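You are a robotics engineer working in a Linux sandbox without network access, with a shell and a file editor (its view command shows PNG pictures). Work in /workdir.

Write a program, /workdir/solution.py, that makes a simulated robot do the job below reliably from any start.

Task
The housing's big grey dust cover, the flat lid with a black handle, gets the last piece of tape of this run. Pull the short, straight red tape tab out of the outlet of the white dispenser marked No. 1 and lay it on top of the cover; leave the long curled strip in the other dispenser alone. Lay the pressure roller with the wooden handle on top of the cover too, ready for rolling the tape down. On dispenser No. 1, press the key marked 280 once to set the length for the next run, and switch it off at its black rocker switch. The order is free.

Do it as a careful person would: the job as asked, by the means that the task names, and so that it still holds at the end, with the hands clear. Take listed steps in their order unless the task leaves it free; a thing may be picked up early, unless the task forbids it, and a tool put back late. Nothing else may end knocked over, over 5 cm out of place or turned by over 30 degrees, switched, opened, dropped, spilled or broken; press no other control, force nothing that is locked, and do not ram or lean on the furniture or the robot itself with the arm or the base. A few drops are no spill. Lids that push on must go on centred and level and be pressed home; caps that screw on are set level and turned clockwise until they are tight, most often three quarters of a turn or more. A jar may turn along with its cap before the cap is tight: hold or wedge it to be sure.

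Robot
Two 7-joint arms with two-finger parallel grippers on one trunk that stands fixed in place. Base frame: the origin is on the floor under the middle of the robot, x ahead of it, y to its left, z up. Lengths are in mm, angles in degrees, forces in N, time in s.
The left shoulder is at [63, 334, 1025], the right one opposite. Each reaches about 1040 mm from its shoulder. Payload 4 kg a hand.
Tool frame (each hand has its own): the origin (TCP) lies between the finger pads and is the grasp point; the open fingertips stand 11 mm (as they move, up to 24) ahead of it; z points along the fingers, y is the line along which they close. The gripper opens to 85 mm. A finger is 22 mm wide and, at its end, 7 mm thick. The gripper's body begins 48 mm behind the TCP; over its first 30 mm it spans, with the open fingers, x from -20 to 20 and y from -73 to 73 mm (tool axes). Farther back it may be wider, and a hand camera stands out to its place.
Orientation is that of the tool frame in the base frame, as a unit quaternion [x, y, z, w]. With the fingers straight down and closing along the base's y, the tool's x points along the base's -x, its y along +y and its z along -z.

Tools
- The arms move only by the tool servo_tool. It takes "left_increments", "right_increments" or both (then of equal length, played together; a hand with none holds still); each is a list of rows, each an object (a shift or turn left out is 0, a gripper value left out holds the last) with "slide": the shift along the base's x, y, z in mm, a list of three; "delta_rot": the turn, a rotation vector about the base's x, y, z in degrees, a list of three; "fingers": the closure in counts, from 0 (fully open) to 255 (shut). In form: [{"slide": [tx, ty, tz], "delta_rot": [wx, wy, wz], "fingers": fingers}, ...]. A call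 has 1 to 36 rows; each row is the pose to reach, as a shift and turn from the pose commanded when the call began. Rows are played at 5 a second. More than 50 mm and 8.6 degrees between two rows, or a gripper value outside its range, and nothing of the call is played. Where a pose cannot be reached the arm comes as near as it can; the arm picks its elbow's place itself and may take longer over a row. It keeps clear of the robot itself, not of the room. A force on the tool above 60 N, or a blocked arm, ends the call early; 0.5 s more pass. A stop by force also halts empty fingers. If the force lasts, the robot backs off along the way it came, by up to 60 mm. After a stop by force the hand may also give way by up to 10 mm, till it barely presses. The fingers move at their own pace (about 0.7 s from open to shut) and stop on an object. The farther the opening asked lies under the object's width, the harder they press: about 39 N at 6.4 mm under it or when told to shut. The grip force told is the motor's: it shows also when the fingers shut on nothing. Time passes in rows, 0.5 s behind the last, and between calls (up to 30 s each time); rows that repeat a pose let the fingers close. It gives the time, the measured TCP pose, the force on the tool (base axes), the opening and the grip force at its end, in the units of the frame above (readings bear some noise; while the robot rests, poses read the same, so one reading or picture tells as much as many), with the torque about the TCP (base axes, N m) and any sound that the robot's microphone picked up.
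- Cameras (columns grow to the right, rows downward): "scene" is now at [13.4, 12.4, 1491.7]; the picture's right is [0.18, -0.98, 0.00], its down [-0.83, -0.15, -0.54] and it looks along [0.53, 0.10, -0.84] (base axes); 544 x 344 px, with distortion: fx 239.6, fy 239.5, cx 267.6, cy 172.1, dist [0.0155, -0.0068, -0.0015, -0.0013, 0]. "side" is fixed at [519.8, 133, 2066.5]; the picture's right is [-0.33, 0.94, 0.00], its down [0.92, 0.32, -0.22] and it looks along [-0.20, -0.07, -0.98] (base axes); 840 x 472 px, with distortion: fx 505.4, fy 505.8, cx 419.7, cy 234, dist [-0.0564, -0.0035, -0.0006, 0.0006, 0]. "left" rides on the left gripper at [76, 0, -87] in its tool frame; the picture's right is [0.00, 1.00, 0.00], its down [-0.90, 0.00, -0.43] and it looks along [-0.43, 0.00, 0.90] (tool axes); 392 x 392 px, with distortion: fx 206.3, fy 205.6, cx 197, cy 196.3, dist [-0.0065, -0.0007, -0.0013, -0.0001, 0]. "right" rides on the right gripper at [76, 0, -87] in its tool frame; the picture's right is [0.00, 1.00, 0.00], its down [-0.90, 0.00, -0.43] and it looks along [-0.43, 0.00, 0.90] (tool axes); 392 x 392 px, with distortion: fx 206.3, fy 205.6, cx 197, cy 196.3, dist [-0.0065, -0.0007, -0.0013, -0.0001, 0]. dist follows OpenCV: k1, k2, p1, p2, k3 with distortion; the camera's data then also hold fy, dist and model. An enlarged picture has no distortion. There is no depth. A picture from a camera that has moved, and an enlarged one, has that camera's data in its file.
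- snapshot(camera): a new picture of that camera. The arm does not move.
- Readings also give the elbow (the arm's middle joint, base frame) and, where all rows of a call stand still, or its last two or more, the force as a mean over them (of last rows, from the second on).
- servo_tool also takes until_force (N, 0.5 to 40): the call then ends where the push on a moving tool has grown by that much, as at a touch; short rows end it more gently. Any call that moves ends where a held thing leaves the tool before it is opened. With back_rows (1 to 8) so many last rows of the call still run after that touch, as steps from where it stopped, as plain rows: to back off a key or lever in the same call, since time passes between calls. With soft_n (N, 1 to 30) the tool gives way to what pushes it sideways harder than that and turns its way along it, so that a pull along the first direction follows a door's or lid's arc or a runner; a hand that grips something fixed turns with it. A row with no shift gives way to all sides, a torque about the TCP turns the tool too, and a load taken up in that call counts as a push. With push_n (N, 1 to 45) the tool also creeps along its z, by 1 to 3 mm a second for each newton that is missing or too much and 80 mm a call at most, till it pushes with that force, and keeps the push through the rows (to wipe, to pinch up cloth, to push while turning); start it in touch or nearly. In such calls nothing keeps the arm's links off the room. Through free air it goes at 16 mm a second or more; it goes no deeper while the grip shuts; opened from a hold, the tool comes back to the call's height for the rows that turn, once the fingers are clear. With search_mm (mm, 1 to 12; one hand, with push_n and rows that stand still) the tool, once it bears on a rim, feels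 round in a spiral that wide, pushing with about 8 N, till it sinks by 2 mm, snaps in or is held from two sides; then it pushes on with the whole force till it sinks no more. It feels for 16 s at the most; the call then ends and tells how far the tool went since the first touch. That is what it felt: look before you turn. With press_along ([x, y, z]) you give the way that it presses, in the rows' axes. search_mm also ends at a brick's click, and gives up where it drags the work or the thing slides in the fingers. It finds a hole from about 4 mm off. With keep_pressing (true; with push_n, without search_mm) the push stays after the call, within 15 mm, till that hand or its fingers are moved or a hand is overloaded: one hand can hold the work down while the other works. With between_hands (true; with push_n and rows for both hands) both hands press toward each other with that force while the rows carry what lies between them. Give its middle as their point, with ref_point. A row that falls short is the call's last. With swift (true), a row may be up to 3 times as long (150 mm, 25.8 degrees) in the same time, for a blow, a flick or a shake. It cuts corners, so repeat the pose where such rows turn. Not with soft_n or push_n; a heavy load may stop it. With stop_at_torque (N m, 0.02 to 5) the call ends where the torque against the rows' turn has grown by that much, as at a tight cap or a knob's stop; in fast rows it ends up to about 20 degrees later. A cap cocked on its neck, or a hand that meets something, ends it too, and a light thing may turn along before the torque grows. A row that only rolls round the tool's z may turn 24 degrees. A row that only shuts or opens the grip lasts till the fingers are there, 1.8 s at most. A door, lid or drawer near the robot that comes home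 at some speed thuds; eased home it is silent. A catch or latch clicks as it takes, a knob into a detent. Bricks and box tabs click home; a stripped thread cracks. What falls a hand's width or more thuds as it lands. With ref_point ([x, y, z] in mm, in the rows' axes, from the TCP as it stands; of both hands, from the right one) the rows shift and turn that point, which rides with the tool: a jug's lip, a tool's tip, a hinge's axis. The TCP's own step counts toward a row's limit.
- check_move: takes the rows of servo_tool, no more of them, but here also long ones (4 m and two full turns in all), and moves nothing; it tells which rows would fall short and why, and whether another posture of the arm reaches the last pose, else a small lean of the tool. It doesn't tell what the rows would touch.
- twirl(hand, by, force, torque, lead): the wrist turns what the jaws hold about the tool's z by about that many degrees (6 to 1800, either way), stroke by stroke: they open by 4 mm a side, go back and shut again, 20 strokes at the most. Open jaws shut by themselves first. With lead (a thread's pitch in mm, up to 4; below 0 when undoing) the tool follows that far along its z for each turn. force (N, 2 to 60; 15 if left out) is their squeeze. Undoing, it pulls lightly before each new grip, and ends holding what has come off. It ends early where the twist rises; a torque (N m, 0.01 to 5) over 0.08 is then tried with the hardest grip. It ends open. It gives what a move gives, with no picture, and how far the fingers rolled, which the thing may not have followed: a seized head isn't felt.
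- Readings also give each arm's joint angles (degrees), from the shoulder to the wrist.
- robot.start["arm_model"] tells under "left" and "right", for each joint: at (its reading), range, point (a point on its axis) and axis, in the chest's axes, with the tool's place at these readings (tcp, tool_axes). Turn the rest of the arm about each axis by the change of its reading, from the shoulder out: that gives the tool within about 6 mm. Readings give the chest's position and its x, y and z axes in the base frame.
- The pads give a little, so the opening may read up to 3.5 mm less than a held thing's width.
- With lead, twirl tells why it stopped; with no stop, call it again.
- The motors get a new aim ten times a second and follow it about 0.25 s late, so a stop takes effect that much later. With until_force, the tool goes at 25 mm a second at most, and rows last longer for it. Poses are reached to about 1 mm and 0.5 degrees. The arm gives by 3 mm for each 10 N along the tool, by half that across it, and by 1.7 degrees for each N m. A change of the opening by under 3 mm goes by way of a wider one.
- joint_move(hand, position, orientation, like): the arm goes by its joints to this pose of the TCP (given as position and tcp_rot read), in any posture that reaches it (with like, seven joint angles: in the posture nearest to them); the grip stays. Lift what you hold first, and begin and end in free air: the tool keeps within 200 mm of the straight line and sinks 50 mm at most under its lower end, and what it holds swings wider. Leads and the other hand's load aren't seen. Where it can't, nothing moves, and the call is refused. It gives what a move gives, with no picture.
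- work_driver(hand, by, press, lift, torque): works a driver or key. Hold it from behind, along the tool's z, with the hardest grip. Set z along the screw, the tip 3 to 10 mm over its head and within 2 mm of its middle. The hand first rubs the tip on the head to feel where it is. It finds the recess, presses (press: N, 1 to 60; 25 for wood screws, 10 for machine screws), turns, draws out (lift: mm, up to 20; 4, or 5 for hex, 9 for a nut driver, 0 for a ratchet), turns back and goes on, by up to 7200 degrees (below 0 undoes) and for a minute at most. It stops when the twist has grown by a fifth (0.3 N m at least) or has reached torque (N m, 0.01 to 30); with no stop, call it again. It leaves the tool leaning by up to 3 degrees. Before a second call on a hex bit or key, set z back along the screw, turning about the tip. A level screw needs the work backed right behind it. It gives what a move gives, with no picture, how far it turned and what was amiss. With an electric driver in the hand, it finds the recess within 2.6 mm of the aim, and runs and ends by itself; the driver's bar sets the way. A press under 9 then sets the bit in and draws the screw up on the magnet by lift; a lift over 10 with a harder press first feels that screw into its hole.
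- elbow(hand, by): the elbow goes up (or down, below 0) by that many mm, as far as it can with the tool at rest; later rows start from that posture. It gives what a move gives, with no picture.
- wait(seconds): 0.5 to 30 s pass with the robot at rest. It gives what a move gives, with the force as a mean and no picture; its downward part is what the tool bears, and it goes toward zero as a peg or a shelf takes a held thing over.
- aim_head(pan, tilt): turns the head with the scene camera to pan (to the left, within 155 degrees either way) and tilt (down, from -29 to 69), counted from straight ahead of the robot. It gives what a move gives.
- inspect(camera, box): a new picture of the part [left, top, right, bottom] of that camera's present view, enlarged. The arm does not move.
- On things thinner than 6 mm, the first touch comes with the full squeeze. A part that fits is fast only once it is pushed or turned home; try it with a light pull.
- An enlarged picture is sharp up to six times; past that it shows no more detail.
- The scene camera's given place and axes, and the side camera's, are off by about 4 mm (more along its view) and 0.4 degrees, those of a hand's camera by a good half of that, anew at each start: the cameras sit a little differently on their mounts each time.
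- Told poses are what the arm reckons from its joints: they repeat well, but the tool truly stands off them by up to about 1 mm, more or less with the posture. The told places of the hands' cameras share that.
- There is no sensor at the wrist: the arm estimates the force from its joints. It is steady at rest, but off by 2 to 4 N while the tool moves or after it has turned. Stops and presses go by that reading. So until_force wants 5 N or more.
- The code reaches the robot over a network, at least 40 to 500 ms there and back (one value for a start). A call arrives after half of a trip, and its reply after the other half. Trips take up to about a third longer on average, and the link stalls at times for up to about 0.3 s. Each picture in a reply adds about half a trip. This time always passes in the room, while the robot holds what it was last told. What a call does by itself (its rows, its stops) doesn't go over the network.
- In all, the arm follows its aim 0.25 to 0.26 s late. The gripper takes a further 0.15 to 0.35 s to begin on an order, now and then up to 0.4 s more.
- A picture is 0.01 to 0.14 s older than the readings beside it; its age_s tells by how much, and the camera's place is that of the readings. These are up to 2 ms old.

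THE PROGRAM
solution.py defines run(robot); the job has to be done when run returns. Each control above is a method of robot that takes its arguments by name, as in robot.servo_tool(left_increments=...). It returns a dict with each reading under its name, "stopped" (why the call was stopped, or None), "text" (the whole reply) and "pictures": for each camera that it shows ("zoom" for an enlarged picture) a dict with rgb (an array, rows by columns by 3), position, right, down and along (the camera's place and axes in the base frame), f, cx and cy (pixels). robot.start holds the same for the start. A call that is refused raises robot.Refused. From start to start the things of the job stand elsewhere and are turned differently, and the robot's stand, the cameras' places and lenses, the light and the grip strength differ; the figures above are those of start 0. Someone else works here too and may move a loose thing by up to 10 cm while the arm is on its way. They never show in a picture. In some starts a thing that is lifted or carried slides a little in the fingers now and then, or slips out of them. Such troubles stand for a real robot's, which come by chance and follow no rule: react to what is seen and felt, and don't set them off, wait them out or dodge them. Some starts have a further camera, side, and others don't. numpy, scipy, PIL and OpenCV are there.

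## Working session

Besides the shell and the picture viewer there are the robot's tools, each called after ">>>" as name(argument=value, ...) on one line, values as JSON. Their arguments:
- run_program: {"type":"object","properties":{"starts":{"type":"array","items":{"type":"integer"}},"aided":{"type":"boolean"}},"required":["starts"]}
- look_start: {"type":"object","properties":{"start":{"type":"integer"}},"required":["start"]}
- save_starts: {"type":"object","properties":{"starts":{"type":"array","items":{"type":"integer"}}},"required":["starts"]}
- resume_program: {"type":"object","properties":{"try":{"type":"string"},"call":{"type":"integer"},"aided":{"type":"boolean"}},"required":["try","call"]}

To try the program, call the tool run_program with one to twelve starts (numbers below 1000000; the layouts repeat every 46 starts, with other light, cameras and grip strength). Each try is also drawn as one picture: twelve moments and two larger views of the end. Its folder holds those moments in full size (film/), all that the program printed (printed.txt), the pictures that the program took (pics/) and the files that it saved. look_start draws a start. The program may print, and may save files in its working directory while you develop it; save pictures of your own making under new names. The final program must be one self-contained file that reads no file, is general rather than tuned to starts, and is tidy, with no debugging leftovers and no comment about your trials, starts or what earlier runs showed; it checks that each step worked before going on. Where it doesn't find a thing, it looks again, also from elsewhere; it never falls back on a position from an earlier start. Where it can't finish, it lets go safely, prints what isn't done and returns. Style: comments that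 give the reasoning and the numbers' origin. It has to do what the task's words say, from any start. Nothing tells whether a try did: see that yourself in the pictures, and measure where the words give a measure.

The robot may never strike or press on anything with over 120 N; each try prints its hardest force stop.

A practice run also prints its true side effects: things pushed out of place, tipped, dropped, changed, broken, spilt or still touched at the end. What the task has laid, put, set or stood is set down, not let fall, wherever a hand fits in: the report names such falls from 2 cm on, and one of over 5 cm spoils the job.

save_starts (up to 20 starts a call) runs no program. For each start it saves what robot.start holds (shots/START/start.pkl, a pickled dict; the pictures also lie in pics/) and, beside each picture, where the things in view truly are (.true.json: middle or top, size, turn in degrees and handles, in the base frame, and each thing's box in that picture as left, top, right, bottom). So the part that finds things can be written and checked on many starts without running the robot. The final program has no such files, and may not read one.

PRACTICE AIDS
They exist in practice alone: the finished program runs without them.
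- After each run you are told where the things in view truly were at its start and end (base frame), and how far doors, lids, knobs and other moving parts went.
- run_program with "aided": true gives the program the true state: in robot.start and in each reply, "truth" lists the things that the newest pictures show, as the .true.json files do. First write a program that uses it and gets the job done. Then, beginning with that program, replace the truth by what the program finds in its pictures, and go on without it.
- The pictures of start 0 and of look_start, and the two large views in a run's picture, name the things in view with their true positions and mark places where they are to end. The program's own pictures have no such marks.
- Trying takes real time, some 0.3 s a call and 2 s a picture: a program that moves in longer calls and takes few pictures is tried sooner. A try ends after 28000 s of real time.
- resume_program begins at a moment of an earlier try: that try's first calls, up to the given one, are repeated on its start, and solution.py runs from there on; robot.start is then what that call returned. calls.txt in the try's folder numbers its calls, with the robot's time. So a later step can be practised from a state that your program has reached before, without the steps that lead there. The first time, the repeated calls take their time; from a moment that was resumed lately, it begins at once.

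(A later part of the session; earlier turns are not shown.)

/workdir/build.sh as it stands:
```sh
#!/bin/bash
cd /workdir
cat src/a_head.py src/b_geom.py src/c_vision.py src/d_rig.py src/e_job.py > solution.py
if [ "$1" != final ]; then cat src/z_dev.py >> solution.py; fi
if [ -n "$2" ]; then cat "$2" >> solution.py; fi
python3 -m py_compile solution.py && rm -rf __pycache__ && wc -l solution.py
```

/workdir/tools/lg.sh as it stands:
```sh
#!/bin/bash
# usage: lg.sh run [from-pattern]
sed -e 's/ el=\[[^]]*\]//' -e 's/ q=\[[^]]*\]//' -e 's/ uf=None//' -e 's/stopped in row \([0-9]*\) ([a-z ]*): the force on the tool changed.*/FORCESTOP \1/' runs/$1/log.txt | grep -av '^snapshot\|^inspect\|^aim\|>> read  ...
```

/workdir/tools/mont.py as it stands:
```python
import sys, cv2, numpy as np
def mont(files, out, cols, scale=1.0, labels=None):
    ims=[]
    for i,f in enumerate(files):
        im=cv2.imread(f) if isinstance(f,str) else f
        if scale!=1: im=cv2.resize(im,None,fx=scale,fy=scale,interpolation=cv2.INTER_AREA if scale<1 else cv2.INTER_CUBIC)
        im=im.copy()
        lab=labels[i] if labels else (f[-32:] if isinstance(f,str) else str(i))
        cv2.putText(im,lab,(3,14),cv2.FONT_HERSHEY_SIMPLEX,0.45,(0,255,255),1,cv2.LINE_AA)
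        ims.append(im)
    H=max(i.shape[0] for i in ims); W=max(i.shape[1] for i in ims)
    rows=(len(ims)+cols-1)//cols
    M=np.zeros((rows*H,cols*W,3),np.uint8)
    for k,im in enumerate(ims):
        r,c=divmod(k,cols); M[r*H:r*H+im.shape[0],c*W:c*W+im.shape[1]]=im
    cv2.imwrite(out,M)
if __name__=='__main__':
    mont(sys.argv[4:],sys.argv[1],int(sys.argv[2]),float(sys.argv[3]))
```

View /workdir/runs/028_start23/film.png

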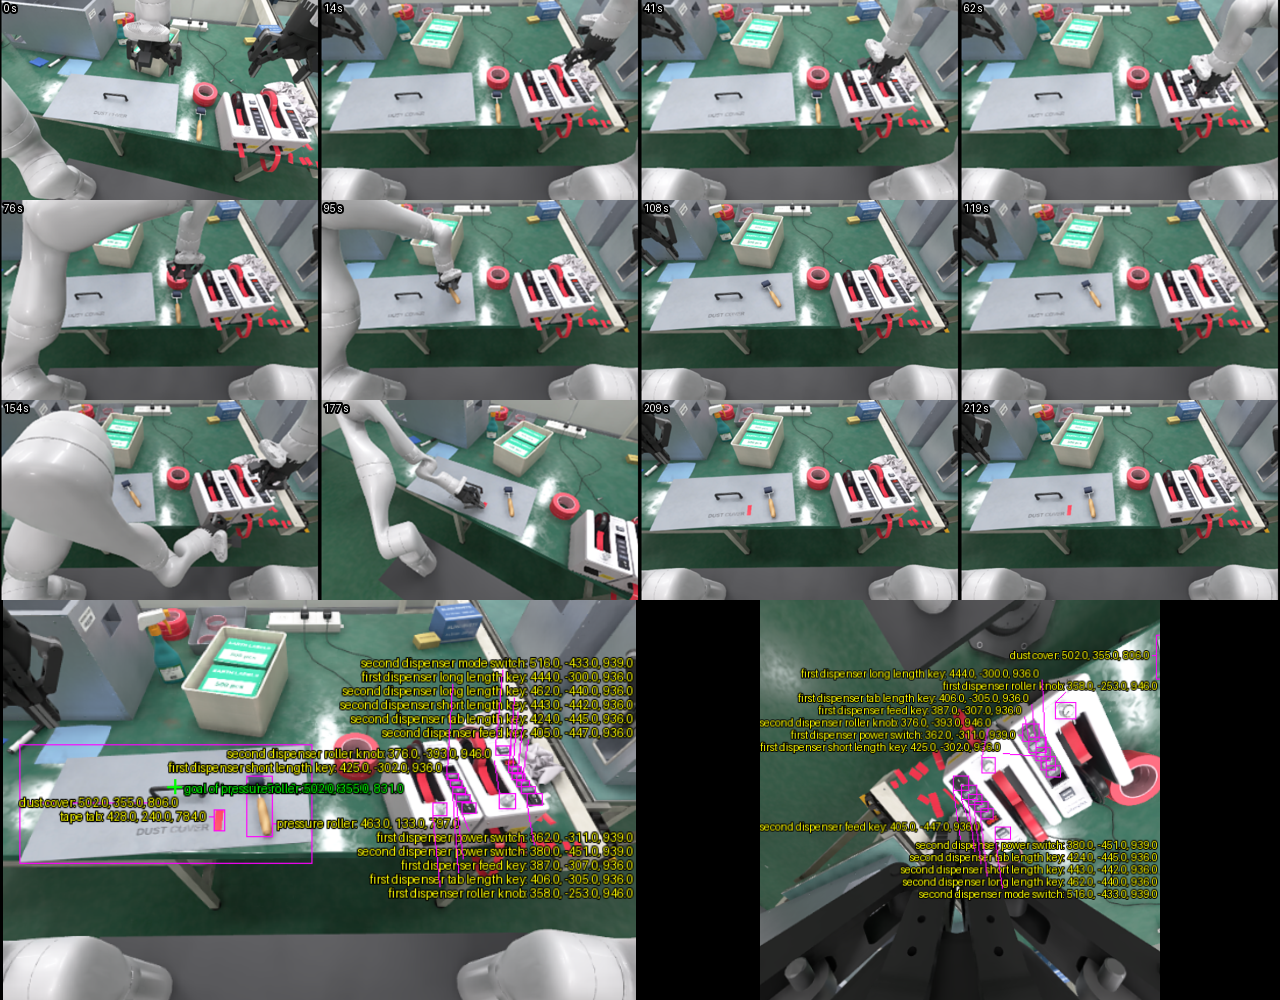

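```bash
cd /workdir && python3 tools/mont.py tmp/m.png 3 1.0 runs/028_start23/pics/087_scene.png runs/028_start23/pics/117_scene.png runs/028_start23/pics/134_scene.png; sed -n 88,106p runs/028_start23/calls.txt | tr '\n' ';'; ./build.sh
```

```text
88 143.8 s servo_tool;89 148.9 s servo_tool;90 154.0 s servo_tool;91 158.1 s joint_move;92 163.2 s servo_tool;93 165.6 s servo_tool;94 167.1 s aim_head;95 167.2 s snapshot;96 167.4 s check_move;97 168.8 s servo_tool;98 173.8 s servo_tool;99 177.1 s servo_tool;100 178.5 s servo_tool;101 179.8 s servo_tool;102 181.2 s servo_tool;103 182.5 s servo_tool;104 187.3 s servo_tool;105 188.8 s servo_tool;106 190.3 s servo_tool;1122 solution.py
```

View /workdir/tmp/m.png

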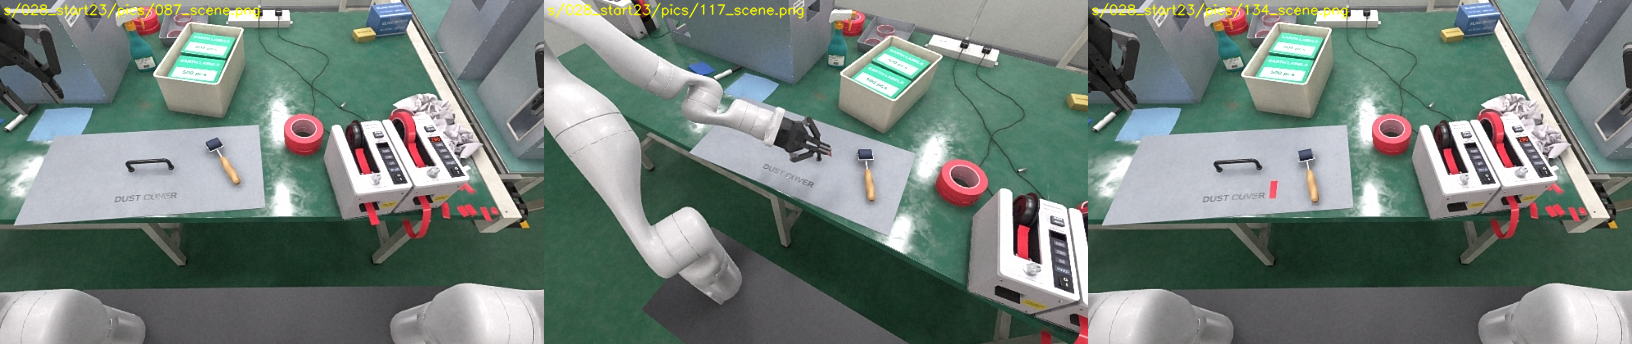

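>>> run_program(starts=[23], aided=true)

```text
start 23: the program ran to its end; ended at 211 s after 116 calls; force stops 0; side effects: none; picture: runs/029_start23/film.png
truly, at the start (base frame, mm): tape tab middle [311.0, -259.0, 859.0], its own corners [[280.0, -253.0, 856.0], [283.0, -273.0, 856.0], [342.0, -265.0, 860.0], [339.0, -245.0, 860.0]], 100% lying open; dust cover middle [502.0, 355.0, 806.0], turned -86.0 degrees; pressure roller middle [432.0, -105.0, 793.0], turned 0.0 degrees; first dispenser short length key middle [425.0, -302.0, 936.0], slid to -0.0 (shut 0.0, open 2.0); first dispenser power switch middle [362.0, -311.0, 939.0], turned to 7.0 degrees (shut -7.0, open 7.0); first dispenser roller knob middle [358.0, -253.0, 946.0], turned to 70.0 degrees (shut -70.0, open 70.0); first dispenser feed key middle [387.0, -307.0, 936.0], slid to -0.0 (shut 0.0, open 2.0); first dispenser tab length key middle [406.0, -305.0, 936.0], slid to -0.0 (shut 0.0, open 2.0); first dispenser long length key middle [444.0, -300.0, 936.0], slid to -0.0 (shut 0.0, open 2.0); second dispenser roller knob middle [376.0, -393.0, 946.0], turned to 70.0 degrees (shut -70.0, open 70.0); first dispenser mode switch middle [498.0, -293.0, 939.0], turned to -7.0 degrees (shut -7.0, open 7.0); first dispenser reel hub middle [515.0, -238.0, 910.0], turned to 0.0 degrees (shut 0.0, open 360.0); second dispenser power switch middle [380.0, -451.0, 939.0], turned to 7.0 degrees (shut -7.0, open 7.0); second dispenser feed key middle [405.0, -447.0, 936.0], slid to -0.0 (shut 0.0, open 2.0); first tape dispenser middle [433.0, -259.0, 857.0], turned -82.0 degrees; second dispenser tab length key middle [424.0, -445.0, 936.0], slid to -0.0 (shut 0.0, open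 2.0)
truly, at the end (base frame, mm): tape tab middle [433.0, 241.0, 784.0], its own corners [[403.0, 249.0, 784.0], [404.0, 229.0, 784.0], [463.0, 233.0, 784.0], [462.0, 253.0, 784.0]], 100% lying open; dust cover middle [502.0, 355.0, 806.0], turned -86.0 degrees; pressure roller middle [513.0, 128.0, 797.0], turned 31.0 degrees; first dispenser short length key middle [425.0, -302.0, 936.0], slid to -0.0 (shut 0.0, open 2.0); first dispenser power switch middle [362.0, -311.0, 939.0], turned to -7.0 degrees (shut -7.0, open 7.0); second dispenser roller knob middle [376.0, -393.0, 946.0], turned to 70.0 degrees (shut -70.0, open 70.0); second dispenser power switch middle [380.0, -451.0, 939.0], turned to 7.0 degrees (shut -7.0, open 7.0); second dispenser feed key middle [405.0, -447.0, 936.0], slid to -0.0 (shut 0.0, open 2.0); second dispenser tab length key middle [424.0, -445.0, 936.0], slid to -0.0 (shut 0.0, open 2.0); second dispenser short length key middle [443.0, -442.0, 936.0], slid to -0.0 (shut 0.0, open 2.0); first dispenser feed key middle [387.0, -307.0, 936.0], slid to -0.0 (shut 0.0, open 2.0); second dispenser long length key middle [462.0, -440.0, 936.0], slid to -0.0 (shut 0.0, open 2.0); first dispenser tab length key middle [406.0, -305.0, 936.0], slid to -0.0 (shut 0.0, open 2.0); first dispenser roller knob middle [358.0, -253.0, 946.0], turned to 70.0 degrees (shut -70.0, open 70.0); first dispenser long length key middle [444.0, -300.0, 936.0], slid to -0.0 (shut 0.0, open 2.0); second dispenser mode switch middle [516.0, -433.0, 939.0], turned to -7.0 degrees (shut -7.0, open 7.0)
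truly, parts that move: first dispenser short length key slides from 0 (shut) to 2 (open) mm: -0 at the start, -0 to -0 on the way, -0 at the end; first dispenser power switch turns from -7 (shut) to 7 (open) degrees: 7 at the start, -7 to 7 on the way, -7 at the end; first dispenser roller knob turns from -70 (shut) to 70 (open) degrees: 70 at the start, 70 to 70 on the way, 70 at the end; first dispenser feed key slides from 0 (shut) to 2 (open) mm: -0 at the start, -0 to -0 on the way, -0 at the end; first dispenser tab length key slides from 0 (shut) to 2 (open) mm: -0 at the start, -0 to -0 on the way, -0 at the end; first dispenser long length key slides from 0 (shut) to 2 (open) mm: -0 at the start, -0 to -0 on the way, -0 at the end; second dispenser roller knob turns from -70 (shut) to 70 (open) degrees: 70 at the start, 70 to 70 on the way, 70 at the end; first dispenser mode switch turns from -7 (shut) to 7 (open) degrees: -7 at the start, -7 to -7 on the way, -7 at the end
All done.
```

```bash
cd /workdir && ./build.sh final >/dev/null; tools/lg.sh 029_start23 | awk '/find_tab_tip/{c++} c>=2' | cut -c1-130 | sed -n 1,34p
```

```text
   >> find_tab_tip -> P([281.8, -261.5, 860.5],7.6)
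t=141.3 servo left n=6 uf=12.0 p=[272.2, -251.5, 858.4] F=[-2.1, -0.2, -0.5] gap=34.8 gf=0.0  
   TRUE tab [ 281.5 -263.   858. ] -> [ 340.5 -255.   860. ] dip -2
t=142.8 servo left n=1 p=[272.1, -251.6, 858.4] F=[-1.8, 0.3, -0.4] gap=1.2 gf=25.9  
   TRUE tab [ 298.5 -261.   899. ] -> [ 340.5 -255.   860. ] dip 43
t=147.8 servo left n=22 uf=12.0 p=[291.5, -249.2, 904.5] F=[1.3, 1.0, -1.3] gap=1.2 gf=25.7  
   TRUE tab [ 270.5 -265.   938. ] -> [ 304. -260.  889.] dip 55
t=152.9 servo left n=22 uf=12.0 p=[263.2, -253.0, 943.9] F=[1.1, 0.0, 0.5] gap=1.2 gf=25.6  
   TRUE tab [ 270.5 -265.   938. ] -> [ 304.5 -260.   889. ] dip 55
t=157.0 joint right n=0 p=[330.0, -420.0, 1200.3] F=[1.2, -3.0, 1.3] gap=0.0 gf=20.9  
   TRUE tab [ 472.   73. 1002.] -> [499.  76. 948.] dip 63
t=162.0 servo left n=22 p=[466.8, 85.5, 1008.1] F=[1.4, -0.3, 0.7] gap=1.2 gf=25.6  
   TRUE tab [445.5 239.5 924. ] -> [472.5 242.  870.5] dip 63
t=164.4 servo left n=8 p=[439.7, 252.0, 930.2] F=[0.5, -1.2, 0.6] gap=1.2 gf=25.8  
   TRUE tab [445.  239.5 924. ] -> [472.  242.5 870.5] dip 63
   >> moved_cover -> None
check: every row is in reach
   TRUE tab [442.5 240.  891. ] -> [484. 243. 848.] dip 46
t=167.6 servo left n=3 p=[435.2, 252.7, 895.4] F=[0.5, 0.2, 1.9] gap=1.2 gf=25.7  
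   TRUE tab [426. 238. 834.] -> [466. 242. 790.] dip 48
t=172.7 servo left n=22 uf=12.0 p=[418.7, 249.9, 838.3] F=[0.4, -0.7, 0.3] gap=1.2 gf=25.9  
   TRUE tab [417.5 239.  802.5] -> [463. 243. 784.] dip 22
t=175.9 servo left n=13 uf=12.0 p=[415.0, 252.0, 810.0] F=[-0.2, 1.6, -1.2] gap=1.2 gf=25.8  
   TRUE tab [413.  239.5 800. ] -> [463. 243. 784.] dip 18
t=177.4 servo left n=1 p=[415.0, 251.9, 810.1] F=[-1.7, 0.2, -2.1] gap=10.4 gf=0.1  
   TRUE tab [408.5 239.  798. ] -> [463. 243. 784.] dip 14
t=178.6 servo left n=1 p=[415.0, 252.0, 810.1] F=[-1.3, 0.4, -2.2] gap=20.4 gf=0.1  
   TRUE tab [405.  239.  791.5] -> [462.5 243.  784. ] dip 7
t=179.9 servo left n=1 p=[415.1, 252.0, 810.0] F=[-1.4, 0.2, -2.4] gap=30.0 gf=0.1  
   TRUE tab [403.5 239.  784. ] -> [462.5 243.  784. ] dip -0
t=181.2 servo left n=1 p=[414.2, 251.7, 810.0] F=[-1.3, 0.4, -2.7] gap=45.2 gf=0.0  
t=185.8 servo left n=20 p=[390.7, 248.7, 880.1] F=[-1.4, 1.6, -3.7] gap=45.2 gf=0.1  
t=187.2 servo left n=1 p=[390.8, 248.9, 880.3] F=[-1.6, 1.6, -3.5] gap=0.0 gf=20.9  
t=188.7 servo left n=4 p=[389.9, 248.4, 1050.3] F=[-1.2, 1.4, -2.3] gap=0.0 gf=21.4  
```

```bash
cd /workdir && cmp solution.py tmp/solution_v1.py && echo same
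```

```text
same
```

>>> run_program(starts=[26,27,28,29,30,31])

```text
start 26: the program ran to its end; ended at 223 s after 116 calls; force stops 0; side effects: none; picture: runs/030_start26/film.png
truly, at the start (base frame, mm): tape tab middle [311.0, -209.0, 859.0], its own corners [[280.0, -203.0, 856.0], [283.0, -223.0, 856.0], [342.0, -215.0, 860.0], [339.0, -195.0, 860.0]], 100% lying open; dust cover middle [513.0, 390.0, 806.0], turned -88.0 degrees; pressure roller middle [432.0, -55.0, 793.0], turned 0.0 degrees; first dispenser short length key middle [425.0, -252.0, 936.0], slid to -0.0 (shut 0.0, open 2.0); first dispenser power switch middle [362.0, -261.0, 939.0], turned to 7.0 degrees (shut -7.0, open 7.0); first dispenser roller knob middle [358.0, -203.0, 946.0], turned to 70.0 degrees (shut -70.0, open 70.0); first dispenser feed key middle [387.0, -257.0, 936.0], slid to -0.0 (shut 0.0, open 2.0); first dispenser tab length key middle [406.0, -255.0, 936.0], slid to -0.0 (shut 0.0, open 2.0); first dispenser long length key middle [444.0, -250.0, 936.0], slid to -0.0 (shut 0.0, open 2.0); second dispenser roller knob middle [376.0, -343.0, 946.0], turned to 70.0 degrees (shut -70.0, open 70.0); first dispenser mode switch middle [498.0, -243.0, 939.0], turned to -7.0 degrees (shut -7.0, open 7.0); first dispenser reel hub middle [515.0, -188.0, 910.0], turned to 0.0 degrees (shut 0.0, open 360.0); second dispenser power switch middle [380.0, -401.0, 939.0], turned to 7.0 degrees (shut -7.0, open 7.0); second dispenser feed key middle [405.0, -397.0, 936.0], slid to -0.0 (shut 0.0, open 2.0); second dispenser tab length key middle [424.0, -395.0, 936.0], slid to -0.0 (shut 0.0, open 2.0); second dispenser short length key middle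 [443.0, -392.0, 936.0], slid to -0.0 (shut 0.0, open 2.0)
truly, at the end (base frame, mm): tape tab middle [428.0, 281.0, 784.0], its own corners [[398.0, 292.0, 784.0], [398.0, 272.0, 783.0], [458.0, 272.0, 783.0], [457.0, 292.0, 784.0]], 100% lying open; dust cover middle [513.0, 390.0, 806.0], turned -88.0 degrees; pressure roller middle [506.0, 166.0, 796.0], turned 28.0 degrees; first dispenser short length key middle [425.0, -252.0, 936.0], slid to -0.0 (shut 0.0, open 2.0); first dispenser power switch middle [362.0, -261.0, 939.0], turned to -7.0 degrees (shut -7.0, open 7.0); second dispenser power switch middle [380.0, -401.0, 939.0], turned to 7.0 degrees (shut -7.0, open 7.0); second dispenser roller knob middle [376.0, -343.0, 946.0], turned to 70.0 degrees (shut -70.0, open 70.0); second dispenser feed key middle [405.0, -397.0, 936.0], slid to -0.0 (shut 0.0, open 2.0); second dispenser tab length key middle [424.0, -395.0, 936.0], slid to -0.0 (shut 0.0, open 2.0); second dispenser short length key middle [443.0, -392.0, 936.0], slid to -0.0 (shut 0.0, open 2.0); second dispenser long length key middle [462.0, -390.0, 936.0], slid to -0.0 (shut 0.0, open 2.0); first dispenser feed key middle [387.0, -257.0, 936.0], slid to -0.0 (shut 0.0, open 2.0); first dispenser tab length key middle [406.0, -255.0, 936.0], slid to -0.0 (shut 0.0, open 2.0); second dispenser mode switch middle [516.0, -383.0, 939.0], turned to -7.0 degrees (shut -7.0, open 7.0); first dispenser long length key middle [444.0, -250.0, 936.0], slid to -0.0 (shut 0.0, open 2.0); first dispenser roller knob middle [358.0, -203.0, 946.0], turned to 70.0 degrees (shut -70.0, open 70.0)
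truly, parts that move: first dispenser short length key slides from 0 (shut) to 2 (open) mm: -0 at the start, -0 to -0 on the way, -0 at the end; first dispenser power switch turns from -7 (shut) to 7 (open) degrees: 7 at the start, -7 to 7 on the way, -7 at the end; first dispenser roller knob turns from -70 (shut) to 70 (open) degrees: 70 at the start, 70 to 70 on the way, 70 at the end; first dispenser feed key slides from 0 (shut) to 2 (open) mm: -0 at the start, -0 to -0 on the way, -0 at the end; first dispenser tab length key slides from 0 (shut) to 2 (open) mm: -0 at the start, -0 to -0 on the way, -0 at the end; first dispenser long length key slides from 0 (shut) to 2 (open) mm: -0 at the start, -0 to -0 on the way, -0 at the end; second dispenser roller knob turns from -70 (shut) to 70 (open) degrees: 70 at the start, 70 to 70 on the way, 70 at the end; first dispenser mode switch turns from -7 (shut) to 7 (open) degrees: -7 at the start, -7 to -7 on the way, -7 at the end
All done.

start 27: the program ran to its end; ended at 227 s after 127 calls; force stops 0; side effects: none; picture: runs/030_start27/film.png
truly, at the start (base frame, mm): tape tab middle [361.0, -209.0, 859.0], its own corners [[330.0, -203.0, 856.0], [333.0, -223.0, 856.0], [392.0, -215.0, 860.0], [389.0, -195.0, 860.0]], 100% lying open; dust cover middle [542.0, 423.0, 805.0], turned -83.0 degrees; pressure roller middle [482.0, -55.0, 793.0], turned 0.0 degrees; first dispenser short length key middle [475.0, -252.0, 936.0], slid to -0.0 (shut 0.0, open 2.0); first dispenser power switch middle [412.0, -261.0, 939.0], turned to 7.0 degrees (shut -7.0, open 7.0); first dispenser roller knob middle [408.0, -203.0, 946.0], turned to 70.0 degrees (shut -70.0, open 70.0); first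 dispenser feed key middle [437.0, -257.0, 936.0], slid to -0.0 (shut 0.0, open 2.0); first dispenser tab length key middle [456.0, -255.0, 936.0], slid to -0.0 (shut 0.0, open 2.0); first dispenser long length key middle [494.0, -250.0, 936.0], slid to -0.0 (shut 0.0, open 2.0); second dispenser roller knob middle [426.0, -343.0, 946.0], turned to 70.0 degrees (shut -70.0, open 70.0); first dispenser mode switch middle [548.0, -243.0, 939.0], turned to -7.0 degrees (shut -7.0, open 7.0); first dispenser reel hub middle [565.0, -188.0, 910.0], turned to 0.0 degrees (shut 0.0, open 360.0); first tape dispenser middle [483.0, -209.0, 857.0], turned -82.0 degrees; second dispenser power switch middle [430.0, -401.0, 939.0], turned to 7.0 degrees (shut -7.0, open 7.0); second dispenser feed key middle [455.0, -397.0, 936.0], slid to -0.0 (shut 0.0, open 2.0); second dispenser tab length key middle [474.0, -395.0, 936.0], slid to -0.0 (shut 0.0, open 2.0)
truly, at the end (base frame, mm): tape tab middle [464.0, 302.0, 783.0], its own corners [[434.0, 311.0, 783.0], [435.0, 291.0, 783.0], [492.0, 293.0, 783.0], [492.0, 313.0, 783.0]], 100% lying open; dust cover middle [542.0, 423.0, 805.0], turned -83.0 degrees; pressure roller middle [556.0, 192.0, 796.0], turned 32.0 degrees; first dispenser short length key middle [475.0, -252.0, 936.0], slid to -0.0 (shut 0.0, open 2.0); first dispenser power switch middle [412.0, -261.0, 939.0], turned to -7.0 degrees (shut -7.0, open 7.0); second dispenser power switch middle [430.0, -401.0, 939.0], turned to 7.0 degrees (shut -7.0, open 7.0); second dispenser roller knob middle [426.0, -343.0, 946.0], turned to 70.0 degrees (shut -70.0, open 70.0); second dispenser feed key middle [455.0, -397.0, 936.0], slid to -0.0 (shut 0.0, open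 2.0); second dispenser tab length key middle [474.0, -395.0, 936.0], slid to -0.0 (shut 0.0, open 2.0); second dispenser short length key middle [493.0, -392.0, 936.0], slid to -0.0 (shut 0.0, open 2.0); second dispenser long length key middle [512.0, -390.0, 936.0], slid to -0.0 (shut 0.0, open 2.0); first dispenser feed key middle [437.0, -257.0, 936.0], slid to -0.0 (shut 0.0, open 2.0); first dispenser tab length key middle [456.0, -255.0, 936.0], slid to -0.0 (shut 0.0, open 2.0); first dispenser roller knob middle [408.0, -203.0, 946.0], turned to 70.0 degrees (shut -70.0, open 70.0); second dispenser mode switch middle [566.0, -383.0, 939.0], turned to -7.0 degrees (shut -7.0, open 7.0); first dispenser long length key middle [494.0, -250.0, 936.0], slid to -0.0 (shut 0.0, open 2.0)
truly, parts that move: first dispenser short length key slides from 0 (shut) to 2 (open) mm: -0 at the start, -0 to -0 on the way, -0 at the end; first dispenser power switch turns from -7 (shut) to 7 (open) degrees: 7 at the start, -7 to 7 on the way, -7 at the end; first dispenser roller knob turns from -70 (shut) to 70 (open) degrees: 70 at the start, 70 to 70 on the way, 70 at the end; first dispenser feed key slides from 0 (shut) to 2 (open) mm: -0 at the start, -0 to -0 on the way, -0 at the end; first dispenser tab length key slides from 0 (shut) to 2 (open) mm: -0 at the start, -0 to -0 on the way, -0 at the end; first dispenser long length key slides from 0 (shut) to 2 (open) mm: -0 at the start, -0 to -0 on the way, -0 at the end; second dispenser roller knob turns from -70 (shut) to 70 (open) degrees: 70 at the start, 70 to 70 on the way, 70 at the end; first dispenser mode switch turns from -7 (shut) to 7 (open) degrees: -7 at the start, -7 to -7 on the way, -7 at the end
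All done.

start 28: the program ran to its end; ended at 230 s after 116 calls; force stops 0; side effects: none; picture: runs/030_start28/film.png
truly, at the start (base frame, mm): tape tab middle [361.0, -209.0, 859.0], its own corners [[330.0, -203.0, 856.0], [333.0, -223.0, 856.0], [392.0, -215.0, 860.0], [389.0, -195.0, 860.0]], 100% lying open; dust cover middle [526.0, 391.0, 805.0], turned 92.0 degrees; pressure roller middle [482.0, -55.0, 793.0], turned 0.0 degrees; first dispenser short length key middle [475.0, -252.0, 936.0], slid to -0.0 (shut 0.0, open 2.0); first dispenser power switch middle [412.0, -261.0, 939.0], turned to 7.0 degrees (shut -7.0, open 7.0); first dispenser roller knob middle [408.0, -203.0, 946.0], turned to 70.0 degrees (shut -70.0, open 70.0); first dispenser feed key middle [437.0, -257.0, 936.0], slid to -0.0 (shut 0.0, open 2.0); first dispenser tab length key middle [456.0, -255.0, 936.0], slid to -0.0 (shut 0.0, open 2.0); first dispenser long length key middle [494.0, -250.0, 936.0], slid to -0.0 (shut 0.0, open 2.0); second dispenser roller knob middle [426.0, -343.0, 946.0], turned to 70.0 degrees (shut -70.0, open 70.0); first dispenser mode switch middle [548.0, -243.0, 939.0], turned to -7.0 degrees (shut -7.0, open 7.0); second dispenser power switch middle [430.0, -401.0, 939.0], turned to 7.0 degrees (shut -7.0, open 7.0); second dispenser feed key middle [455.0, -397.0, 936.0], slid to -0.0 (shut 0.0, open 2.0); first dispenser reel hub middle [565.0, -188.0, 910.0], turned to 0.0 degrees (shut 0.0, open 360.0); second dispenser tab length key middle [474.0, -395.0, 936.0], slid to -0.0 (shut 0.0, open 2.0); second dispenser short length key middle [493.0, -392.0, 936.0], slid to -0.0 (shut 0.0, open 2.0)
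truly, at the end (base frame, mm): tape tab middle [441.0, 277.0, 783.0], its own corners [[411.0, 286.0, 783.0], [412.0, 266.0, 783.0], [472.0, 268.0, 783.0], [471.0, 288.0, 783.0]], 100% lying open; dust cover middle [526.0, 391.0, 805.0], turned 92.0 degrees; pressure roller middle [521.0, 158.0, 796.0], turned 28.0 degrees; first dispenser short length key middle [475.0, -252.0, 936.0], slid to -0.0 (shut 0.0, open 2.0); first dispenser power switch middle [412.0, -261.0, 939.0], turned to -7.0 degrees (shut -7.0, open 7.0); second dispenser power switch middle [430.0, -401.0, 939.0], turned to 7.0 degrees (shut -7.0, open 7.0); second dispenser roller knob middle [426.0, -343.0, 946.0], turned to 70.0 degrees (shut -70.0, open 70.0); second dispenser feed key middle [455.0, -397.0, 936.0], slid to -0.0 (shut 0.0, open 2.0); second dispenser tab length key middle [474.0, -395.0, 936.0], slid to -0.0 (shut 0.0, open 2.0); second dispenser short length key middle [493.0, -392.0, 936.0], slid to -0.0 (shut 0.0, open 2.0); second dispenser long length key middle [512.0, -390.0, 936.0], slid to -0.0 (shut 0.0, open 2.0); first dispenser feed key middle [437.0, -257.0, 936.0], slid to -0.0 (shut 0.0, open 2.0); first dispenser tab length key middle [456.0, -255.0, 936.0], slid to -0.0 (shut 0.0, open 2.0); first dispenser roller knob middle [408.0, -203.0, 946.0], turned to 70.0 degrees (shut -70.0, open 70.0); second dispenser mode switch middle [566.0, -383.0, 939.0], turned to -7.0 degrees (shut -7.0, open 7.0); first dispenser long length key middle [494.0, -250.0, 936.0], slid to -0.0 (shut 0.0, open 2.0)
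truly, parts that move: first dispenser short length key slides from 0 (shut) to 2 (open) mm: -0 at the start, -0 to -0 on the way, -0 at the end; first dispenser power switch turns from -7 (shut) to 7 (open) degrees: 7 at the start, -7 to 7 on the way, -7 at the end; first dispenser roller knob turns from -70 (shut) to 70 (open) degrees: 70 at the start, 70 to 70 on the way, 70 at the end; first dispenser feed key slides from 0 (shut) to 2 (open) mm: -0 at the start, -0 to -0 on the way, -0 at the end; first dispenser tab length key slides from 0 (shut) to 2 (open) mm: -0 at the start, -0 to -0 on the way, -0 at the end; first dispenser long length key slides from 0 (shut) to 2 (open) mm: -0 at the start, -0 to -0 on the way, -0 at the end; second dispenser roller knob turns from -70 (shut) to 70 (open) degrees: 70 at the start, 70 to 70 on the way, 70 at the end; first dispenser mode switch turns from -7 (shut) to 7 (open) degrees: -7 at the start, -7 to -7 on the way, -7 at the end
All done.

start 29: the program ran to its end; ended at 201 s after 116 calls; force stops 0; side effects: none; picture: runs/030_start29/film.png
truly, at the start (base frame, mm): tape tab middle [361.0, -259.0, 859.0], its own corners [[330.0, -253.0, 856.0], [333.0, -273.0, 856.0], [392.0, -265.0, 860.0], [389.0, -245.0, 860.0]], 100% lying open; dust cover middle [545.0, 372.0, 806.0], turned -89.0 degrees; pressure roller middle [482.0, -105.0, 793.0], turned 0.0 degrees; first dispenser short length key middle [475.0, -302.0, 936.0], slid to -0.0 (shut 0.0, open 2.0); first dispenser power switch middle [412.0, -311.0, 939.0], turned to 7.0 degrees (shut -7.0, open 7.0); first dispenser roller knob middle [408.0, -253.0, 946.0], turned to 70.0 degrees (shut -70.0, open 70.0);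 first dispenser feed key middle [437.0, -307.0, 936.0], slid to -0.0 (shut 0.0, open 2.0); first dispenser tab length key middle [456.0, -305.0, 936.0], slid to -0.0 (shut 0.0, open 2.0); first dispenser long length key middle [494.0, -300.0, 936.0], slid to -0.0 (shut 0.0, open 2.0); second dispenser roller knob middle [426.0, -393.0, 946.0], turned to 70.0 degrees (shut -70.0, open 70.0); first dispenser mode switch middle [548.0, -293.0, 939.0], turned to -7.0 degrees (shut -7.0, open 7.0); second dispenser power switch middle [430.0, -451.0, 939.0], turned to 7.0 degrees (shut -7.0, open 7.0); first dispenser reel hub middle [565.0, -238.0, 910.0], turned to 0.0 degrees (shut 0.0, open 360.0); second dispenser feed key middle [455.0, -447.0, 936.0], slid to -0.0 (shut 0.0, open 2.0); first tape dispenser middle [483.0, -259.0, 857.0], turned -82.0 degrees; second dispenser tab length key middle [474.0, -445.0, 936.0], slid to -0.0 (shut 0.0, open 2.0)
truly, at the end (base frame, mm): tape tab middle [458.0, 264.0, 783.0], its own corners [[429.0, 273.0, 783.0], [429.0, 253.0, 783.0], [486.0, 254.0, 783.0], [487.0, 273.0, 783.0]], 100% lying open; dust cover middle [545.0, 372.0, 806.0], turned -89.0 degrees; pressure roller middle [535.0, 142.0, 797.0], turned 25.0 degrees; first dispenser short length key middle [475.0, -302.0, 936.0], slid to -0.0 (shut 0.0, open 2.0); first dispenser power switch middle [412.0, -311.0, 939.0], turned to -7.0 degrees (shut -7.0, open 7.0); second dispenser roller knob middle [426.0, -393.0, 946.0], turned to 70.0 degrees (shut -70.0, open 70.0); second dispenser power switch middle [430.0, -451.0, 939.0], turned to 7.0 degrees (shut -7.0, open 7.0); second dispenser feed key middle [455.0, -447.0, 936.0], slid to -0.0 (shut 0.0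, open 2.0); second dispenser tab length key middle [474.0, -445.0, 936.0], slid to -0.0 (shut 0.0, open 2.0); first dispenser feed key middle [437.0, -307.0, 936.0], slid to -0.0 (shut 0.0, open 2.0); second dispenser short length key middle [493.0, -442.0, 936.0], slid to -0.0 (shut 0.0, open 2.0); first dispenser roller knob middle [408.0, -253.0, 946.0], turned to 70.0 degrees (shut -70.0, open 70.0); first dispenser tab length key middle [456.0, -305.0, 936.0], slid to -0.0 (shut 0.0, open 2.0); second dispenser long length key middle [512.0, -440.0, 936.0], slid to -0.0 (shut 0.0, open 2.0); first dispenser long length key middle [494.0, -300.0, 936.0], slid to -0.0 (shut 0.0, open 2.0); second dispenser mode switch middle [566.0, -433.0, 939.0], turned to -7.0 degrees (shut -7.0, open 7.0)
truly, parts that move: first dispenser short length key slides from 0 (shut) to 2 (open) mm: -0 at the start, -0 to -0 on the way, -0 at the end; first dispenser power switch turns from -7 (shut) to 7 (open) degrees: 7 at the start, -7 to 7 on the way, -7 at the end; first dispenser roller knob turns from -70 (shut) to 70 (open) degrees: 70 at the start, 70 to 70 on the way, 70 at the end; first dispenser feed key slides from 0 (shut) to 2 (open) mm: -0 at the start, -0 to -0 on the way, -0 at the end; first dispenser tab length key slides from 0 (shut) to 2 (open) mm: -0 at the start, -0 to -0 on the way, -0 at the end; first dispenser long length key slides from 0 (shut) to 2 (open) mm: -0 at the start, -0 to -0 on the way, -0 at the end; second dispenser roller knob turns from -70 (shut) to 70 (open) degrees: 70 at the start, 70 to 70 on the way, 70 at the end; first dispenser mode switch turns from -7 (shut) to 7 (open) degrees: -7 at the start, -7 to -7 on the way, -7 at the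 end
All done.

start 30: the program ran to its end; ended at 215 s after 116 calls; force stops 0; side effects: none; picture: runs/030_start30/film.png
truly, at the start (base frame, mm): tape tab middle [361.0, -209.0, 859.0], its own corners [[330.0, -203.0, 856.0], [333.0, -223.0, 856.0], [392.0, -215.0, 860.0], [389.0, -195.0, 860.0]], 100% lying open; dust cover middle [535.0, 386.0, 806.0], turned -95.0 degrees; pressure roller middle [482.0, -55.0, 793.0], turned 0.0 degrees; first dispenser short length key middle [475.0, -252.0, 936.0], slid to -0.0 (shut 0.0, open 2.0); first dispenser power switch middle [412.0, -261.0, 939.0], turned to 7.0 degrees (shut -7.0, open 7.0); first dispenser roller knob middle [408.0, -203.0, 946.0], turned to 70.0 degrees (shut -70.0, open 70.0); first dispenser feed key middle [437.0, -257.0, 936.0], slid to -0.0 (shut 0.0, open 2.0); first dispenser tab length key middle [456.0, -255.0, 936.0], slid to -0.0 (shut 0.0, open 2.0); second dispenser roller knob middle [426.0, -343.0, 946.0], turned to 70.0 degrees (shut -70.0, open 70.0); first dispenser long length key middle [494.0, -250.0, 936.0], slid to -0.0 (shut 0.0, open 2.0); first dispenser mode switch middle [548.0, -243.0, 939.0], turned to -7.0 degrees (shut -7.0, open 7.0); second dispenser power switch middle [430.0, -401.0, 939.0], turned to 7.0 degrees (shut -7.0, open 7.0); second dispenser feed key middle [455.0, -397.0, 936.0], slid to -0.0 (shut 0.0, open 2.0); second dispenser tab length key middle [474.0, -395.0, 936.0], slid to -0.0 (shut 0.0, open 2.0); second dispenser short length key middle [493.0, -392.0, 936.0], slid to -0.0 (shut 0.0, open 2.0); first dispenser reel hub middle [565.0, -188.0, 910.0], turned to 0.0 degrees (shut 0.0, open 360.0)
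truly, at the end (base frame, mm): tape tab middle [435.0, 290.0, 783.0], its own corners [[407.0, 303.0, 783.0], [405.0, 283.0, 783.0], [464.0, 277.0, 783.0], [466.0, 296.0, 783.0]], 100% lying open; dust cover middle [535.0, 386.0, 806.0], turned -95.0 degrees; pressure roller middle [493.0, 163.0, 796.0], turned 20.0 degrees; first dispenser short length key middle [475.0, -252.0, 936.0], slid to -0.0 (shut 0.0, open 2.0); first dispenser power switch middle [412.0, -261.0, 939.0], turned to -7.0 degrees (shut -7.0, open 7.0); second dispenser power switch middle [430.0, -401.0, 939.0], turned to 7.0 degrees (shut -7.0, open 7.0); second dispenser roller knob middle [426.0, -343.0, 946.0], turned to 70.0 degrees (shut -70.0, open 70.0); second dispenser feed key middle [455.0, -397.0, 936.0], slid to -0.0 (shut 0.0, open 2.0); second dispenser tab length key middle [474.0, -395.0, 936.0], slid to -0.0 (shut 0.0, open 2.0); second dispenser short length key middle [493.0, -392.0, 936.0], slid to -0.0 (shut 0.0, open 2.0); second dispenser long length key middle [512.0, -390.0, 936.0], slid to -0.0 (shut 0.0, open 2.0); first dispenser feed key middle [437.0, -257.0, 936.0], slid to -0.0 (shut 0.0, open 2.0); first dispenser tab length key middle [456.0, -255.0, 936.0], slid to -0.0 (shut 0.0, open 2.0); first dispenser roller knob middle [408.0, -203.0, 946.0], turned to 70.0 degrees (shut -70.0, open 70.0); second dispenser mode switch middle [566.0, -383.0, 939.0], turned to -7.0 degrees (shut -7.0, open 7.0); first dispenser long length key middle [494.0, -250.0, 936.0], slid to -0.0 (shut 0.0, open 2.0)
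truly, parts that move: first dispenser short length key slides from 0 (shut) to 2 (open) mm: -0 at the start, -0 to -0 on the way, -0 at the end; first dispenser power switch turns from -7 (shut) to 7 (open) degrees: 7 at the start, -7 to 7 on the way, -7 at the end; first dispenser roller knob turns from -70 (shut) to 70 (open) degrees: 70 at the start, 70 to 70 on the way, 70 at the end; first dispenser feed key slides from 0 (shut) to 2 (open) mm: -0 at the start, -0 to -0 on the way, -0 at the end; first dispenser tab length key slides from 0 (shut) to 2 (open) mm: -0 at the start, -0 to -0 on the way, -0 at the end; second dispenser roller knob turns from -70 (shut) to 70 (open) degrees: 70 at the start, 70 to 70 on the way, 70 at the end; first dispenser long length key slides from 0 (shut) to 2 (open) mm: -0 at the start, -0 to -0 on the way, -0 at the end; first dispenser mode switch turns from -7 (shut) to 7 (open) degrees: -7 at the start, -7 to -7 on the way, -7 at the end
All done.

start 31: the program ran to its end; ended at 199 s after 116 calls; force stops 0; side effects: none; picture: runs/030_start31/film.png
truly, at the start (base frame, mm): tape tab middle [311.0, -209.0, 859.0], its own corners [[280.0, -203.0, 856.0], [283.0, -223.0, 856.0], [342.0, -215.0, 860.0], [339.0, -195.0, 860.0]], 100% lying open; dust cover middle [470.0, 395.0, 805.0], turned 91.0 degrees; pressure roller middle [432.0, -55.0, 793.0], turned 0.0 degrees; first dispenser short length key middle [425.0, -252.0, 936.0], slid to -0.0 (shut 0.0, open 2.0); first dispenser power switch middle [362.0, -261.0, 939.0], turned to 7.0 degrees (shut -7.0, open 7.0); first dispenser roller knob middle [358.0, -203.0, 946.0], turned to 70.0 degrees (shut -70.0, open 70.0); first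 dispenser feed key middle [387.0, -257.0, 936.0], slid to -0.0 (shut 0.0, open 2.0); first dispenser tab length key middle [406.0, -255.0, 936.0], slid to -0.0 (shut 0.0, open 2.0); first dispenser long length key middle [444.0, -250.0, 936.0], slid to -0.0 (shut 0.0, open 2.0); second dispenser roller knob middle [376.0, -343.0, 946.0], turned to 70.0 degrees (shut -70.0, open 70.0); first dispenser mode switch middle [498.0, -243.0, 939.0], turned to -7.0 degrees (shut -7.0, open 7.0); first dispenser reel hub middle [515.0, -188.0, 910.0], turned to 0.0 degrees (shut 0.0, open 360.0); second dispenser power switch middle [380.0, -401.0, 939.0], turned to 7.0 degrees (shut -7.0, open 7.0); first tape dispenser middle [433.0, -209.0, 857.0], turned -82.0 degrees; second dispenser feed key middle [405.0, -397.0, 936.0], slid to -0.0 (shut 0.0, open 2.0); second dispenser tab length key middle [424.0, -395.0, 936.0], slid to -0.0 (shut 0.0, open 2.0)
truly, at the end (base frame, mm): tape tab middle [389.0, 285.0, 783.0], its own corners [[359.0, 294.0, 783.0], [360.0, 274.0, 783.0], [419.0, 276.0, 783.0], [418.0, 296.0, 783.0]], 100% lying open; dust cover middle [470.0, 395.0, 805.0], turned 91.0 degrees; pressure roller middle [467.0, 168.0, 796.0], turned 26.0 degrees; first dispenser short length key middle [425.0, -252.0, 936.0], slid to -0.0 (shut 0.0, open 2.0); first dispenser power switch middle [362.0, -261.0, 939.0], turned to -7.0 degrees (shut -7.0, open 7.0); second dispenser power switch middle [380.0, -401.0, 939.0], turned to 7.0 degrees (shut -7.0, open 7.0); second dispenser roller knob middle [376.0, -343.0, 946.0], turned to 70.0 degrees (shut -70.0, open 70.0); second dispenser feed key middle [405.0, -397.0, 936.0], slid to -0.0 (shut 0.0, open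 2.0); second dispenser tab length key middle [424.0, -395.0, 936.0], slid to -0.0 (shut 0.0, open 2.0); second dispenser short length key middle [443.0, -392.0, 936.0], slid to -0.0 (shut 0.0, open 2.0); second dispenser long length key middle [462.0, -390.0, 936.0], slid to -0.0 (shut 0.0, open 2.0); first dispenser feed key middle [387.0, -257.0, 936.0], slid to -0.0 (shut 0.0, open 2.0); first dispenser tab length key middle [406.0, -255.0, 936.0], slid to -0.0 (shut 0.0, open 2.0); second dispenser mode switch middle [516.0, -383.0, 939.0], turned to -7.0 degrees (shut -7.0, open 7.0); first dispenser long length key middle [444.0, -250.0, 936.0], slid to -0.0 (shut 0.0, open 2.0); first dispenser roller knob middle [358.0, -203.0, 946.0], turned to 70.0 degrees (shut -70.0, open 70.0)
truly, parts that move: first dispenser short length key slides from 0 (shut) to 2 (open) mm: -0 at the start, -0 to -0 on the way, -0 at the end; first dispenser power switch turns from -7 (shut) to 7 (open) degrees: 7 at the start, -7 to 7 on the way, -7 at the end; first dispenser roller knob turns from -70 (shut) to 70 (open) degrees: 70 at the start, 70 to 70 on the way, 70 at the end; first dispenser feed key slides from 0 (shut) to 2 (open) mm: -0 at the start, -0 to -0 on the way, -0 at the end; first dispenser tab length key slides from 0 (shut) to 2 (open) mm: -0 at the start, -0 to -0 on the way, -0 at the end; first dispenser long length key slides from 0 (shut) to 2 (open) mm: -0 at the start, -0 to -0 on the way, -0 at the end; second dispenser roller knob turns from -70 (shut) to 70 (open) degrees: 70 at the start, 70 to 70 on the way, 70 at the end; first dispenser mode switch turns from -7 (shut) to 7 (open) degrees: -7 at the start, -7 to -7 on the way, -7 at the end
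All done.
```

```bash
cd /workdir && diff <(awk '{print $4}' runs/030_start27/calls.txt) <(awk '{print $4}' runs/030_start28/calls.txt) | tr '\n' ' '; echo; ls runs/030_start27/pics | grep png | tr '\n' ' '; echo; F=""; for s in 26 27 29 31; do F="$F $(ls runs/030_start$s/pics/*_zoom.png | tail -1)"; done; for s in 26 27 29 31; do F="$F $(ls runs/030_start$s/pics/*_scene.png | tail -1)"; done; python3 tools/mont.py tmp/m.png 4 0.62 $F
```

```text
10,20d9 < snapshot < inspect < inspect < joint_move < aim_head < snapshot < servo_tool < snapshot < inspect < inspect < servo_tool 
000_left.png 000_right.png 000_scene.png 000_side.png 005_scene.png 007_right.png 008_zoom.png 009_zoom.png 012_right.png 013_zoom.png 014_zoom.png 018_scene.png 020_right.png 021_zoom.png 022_zoom.png 026_right.png 027_zoom.png 031_right.png 032_zoom.png 040_right.png 041_zoom.png 045_right.png 046_zoom.png 051_right.png 052_zoom.png 055_right.png 056_zoom.png 062_right.png 063_zoom.png 067_scene.png 069_scene.png 073_left.png 078_left.png 082_left.png 084_left.png 088_scene.png 095_scene.png 097_scene.png 099_scene.png 101_right.png 102_zoom.png 103_zoom.png 115_right.png 116_zoom.png 117_zoom.png 128_scene.png 145_scene.png 147_scene.png 148_zoom.png 150_scene.png 152_scene.png 
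```

View /workdir/tmp/m.png

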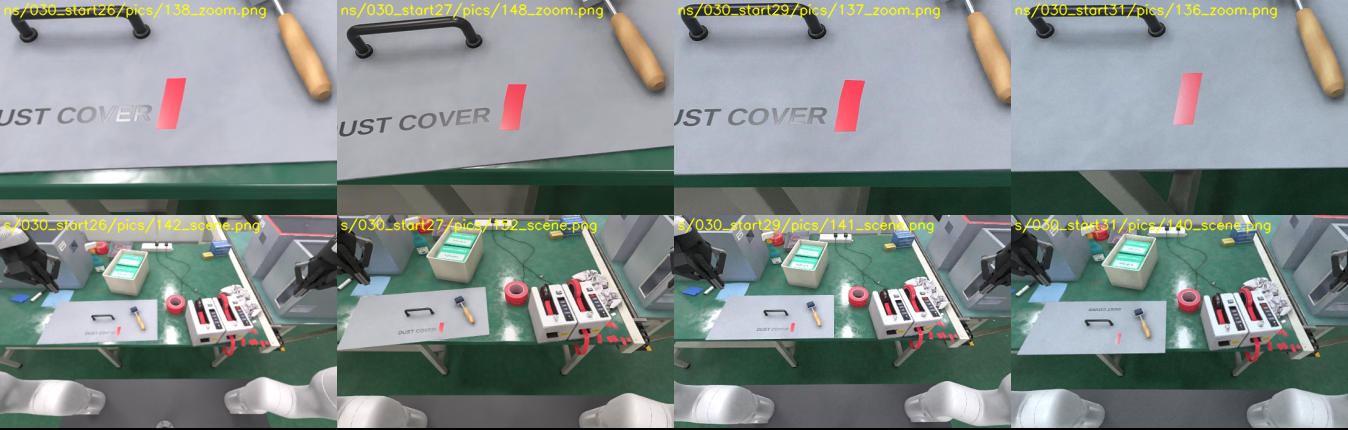

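```bash
cd /workdir && sed -n 1,30p tools/cam.py; python3 tools/mont.py tmp/m.png 4 0.7 runs/030_start27/pics/009_zoom.png runs/030_start27/pics/022_zoom.png runs/030_start27/pics/014_zoom.png runs/030_start28/pics/009_zoom.png; grep -ah ">> read -> {'1'" runs/0{18,19,20,22,27,29}_*/log.txt | sed 's/.*-> //' | tr -d '\n'
```

```text
import json, cv2, numpy as np
def load(png):
    c=json.load(open(png[:-4]+'.json')); c['rgb']=cv2.imread(png)[:,:,::-1].copy()
    for k in ('position','right','down','along','dist'):
        if k in c: c[k]=np.array(c[k],float)
    return c
def project(c,P):
    d=np.asarray(P,float)-c['position']; z=d@c['along']; x=d@c['right']/z; y=d@c['down']/z
    if 'dist' in c:
        k1,k2,p1,p2,k3=c['dist']; r2=x*x+y*y; g=1+r2*(k1+r2*(k2+r2*k3))
        x,y=x*g+2*p1*x*y+p2*(r2+2*x*x), y*g+p1*(r2+2*y*y)+2*p2*x*y
    return np.stack([c['cx']+c['f']*x,c['cy']+c.get('fy',c['f'])*y],-1)
def rect(c,O,ex,ey,xr,yr,res):
    xs=np.arange(xr[0],xr[1],res); ys=np.arange(yr[0],yr[1],res)
    P=np.asarray(O)+xs[None,:,None]*np.asarray(ex)+ys[:,None,None]*np.asarray(ey)
    m=project(c,P).astype(np.float32)
    return cv2.remap(c['rgb'],m[...,0],m[...,1],cv2.INTER_CUBIC)
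{'1': 0.85, '2': 0.39}{'1': 0.87, '2': 0.41}{'1': 0.88, '2': 0.36}{'1': 0.9, '2': 0.36}{'1': 0.85, '2': 0.36}{'1': 0.86, '2': 0.36}{'1': 0.91, '2': 0.37}{'1': 0.88, '2': 0.36}{'1': 0.87, '2': 0.37}{'1': 0.9, '2': 0.37}{'1': 0.9, '2': 0.37}{'1': 0.87, '2': 0.37}{'1': 0.84, '2': 0.35}{'1': 0.87, '2': 0.39}{'1': 0.87, '2': 0.37}{'1': 0.85, '2': 0.34}{'1': 0.88, '2': 0.36}{'1': 0.88, '2': 0.37}{'1': 0.89, '2': 0.36}{'1': 0.9, '2': 0.37}{'1': 0.85, '2': 0.35}{'1': 0.86, '2': 0.36}{'1': 0.91, '2': 0.38}{'1': 0.88, '2': 0.37}{'1': 0.91, '2': 0.36}{'1': 0.87, '2': 0.34}{'1': 0.92, '2': 0.39}{'1': 0.85, '2': 0.35}{'1': 0.84, '2': 0.35}
```

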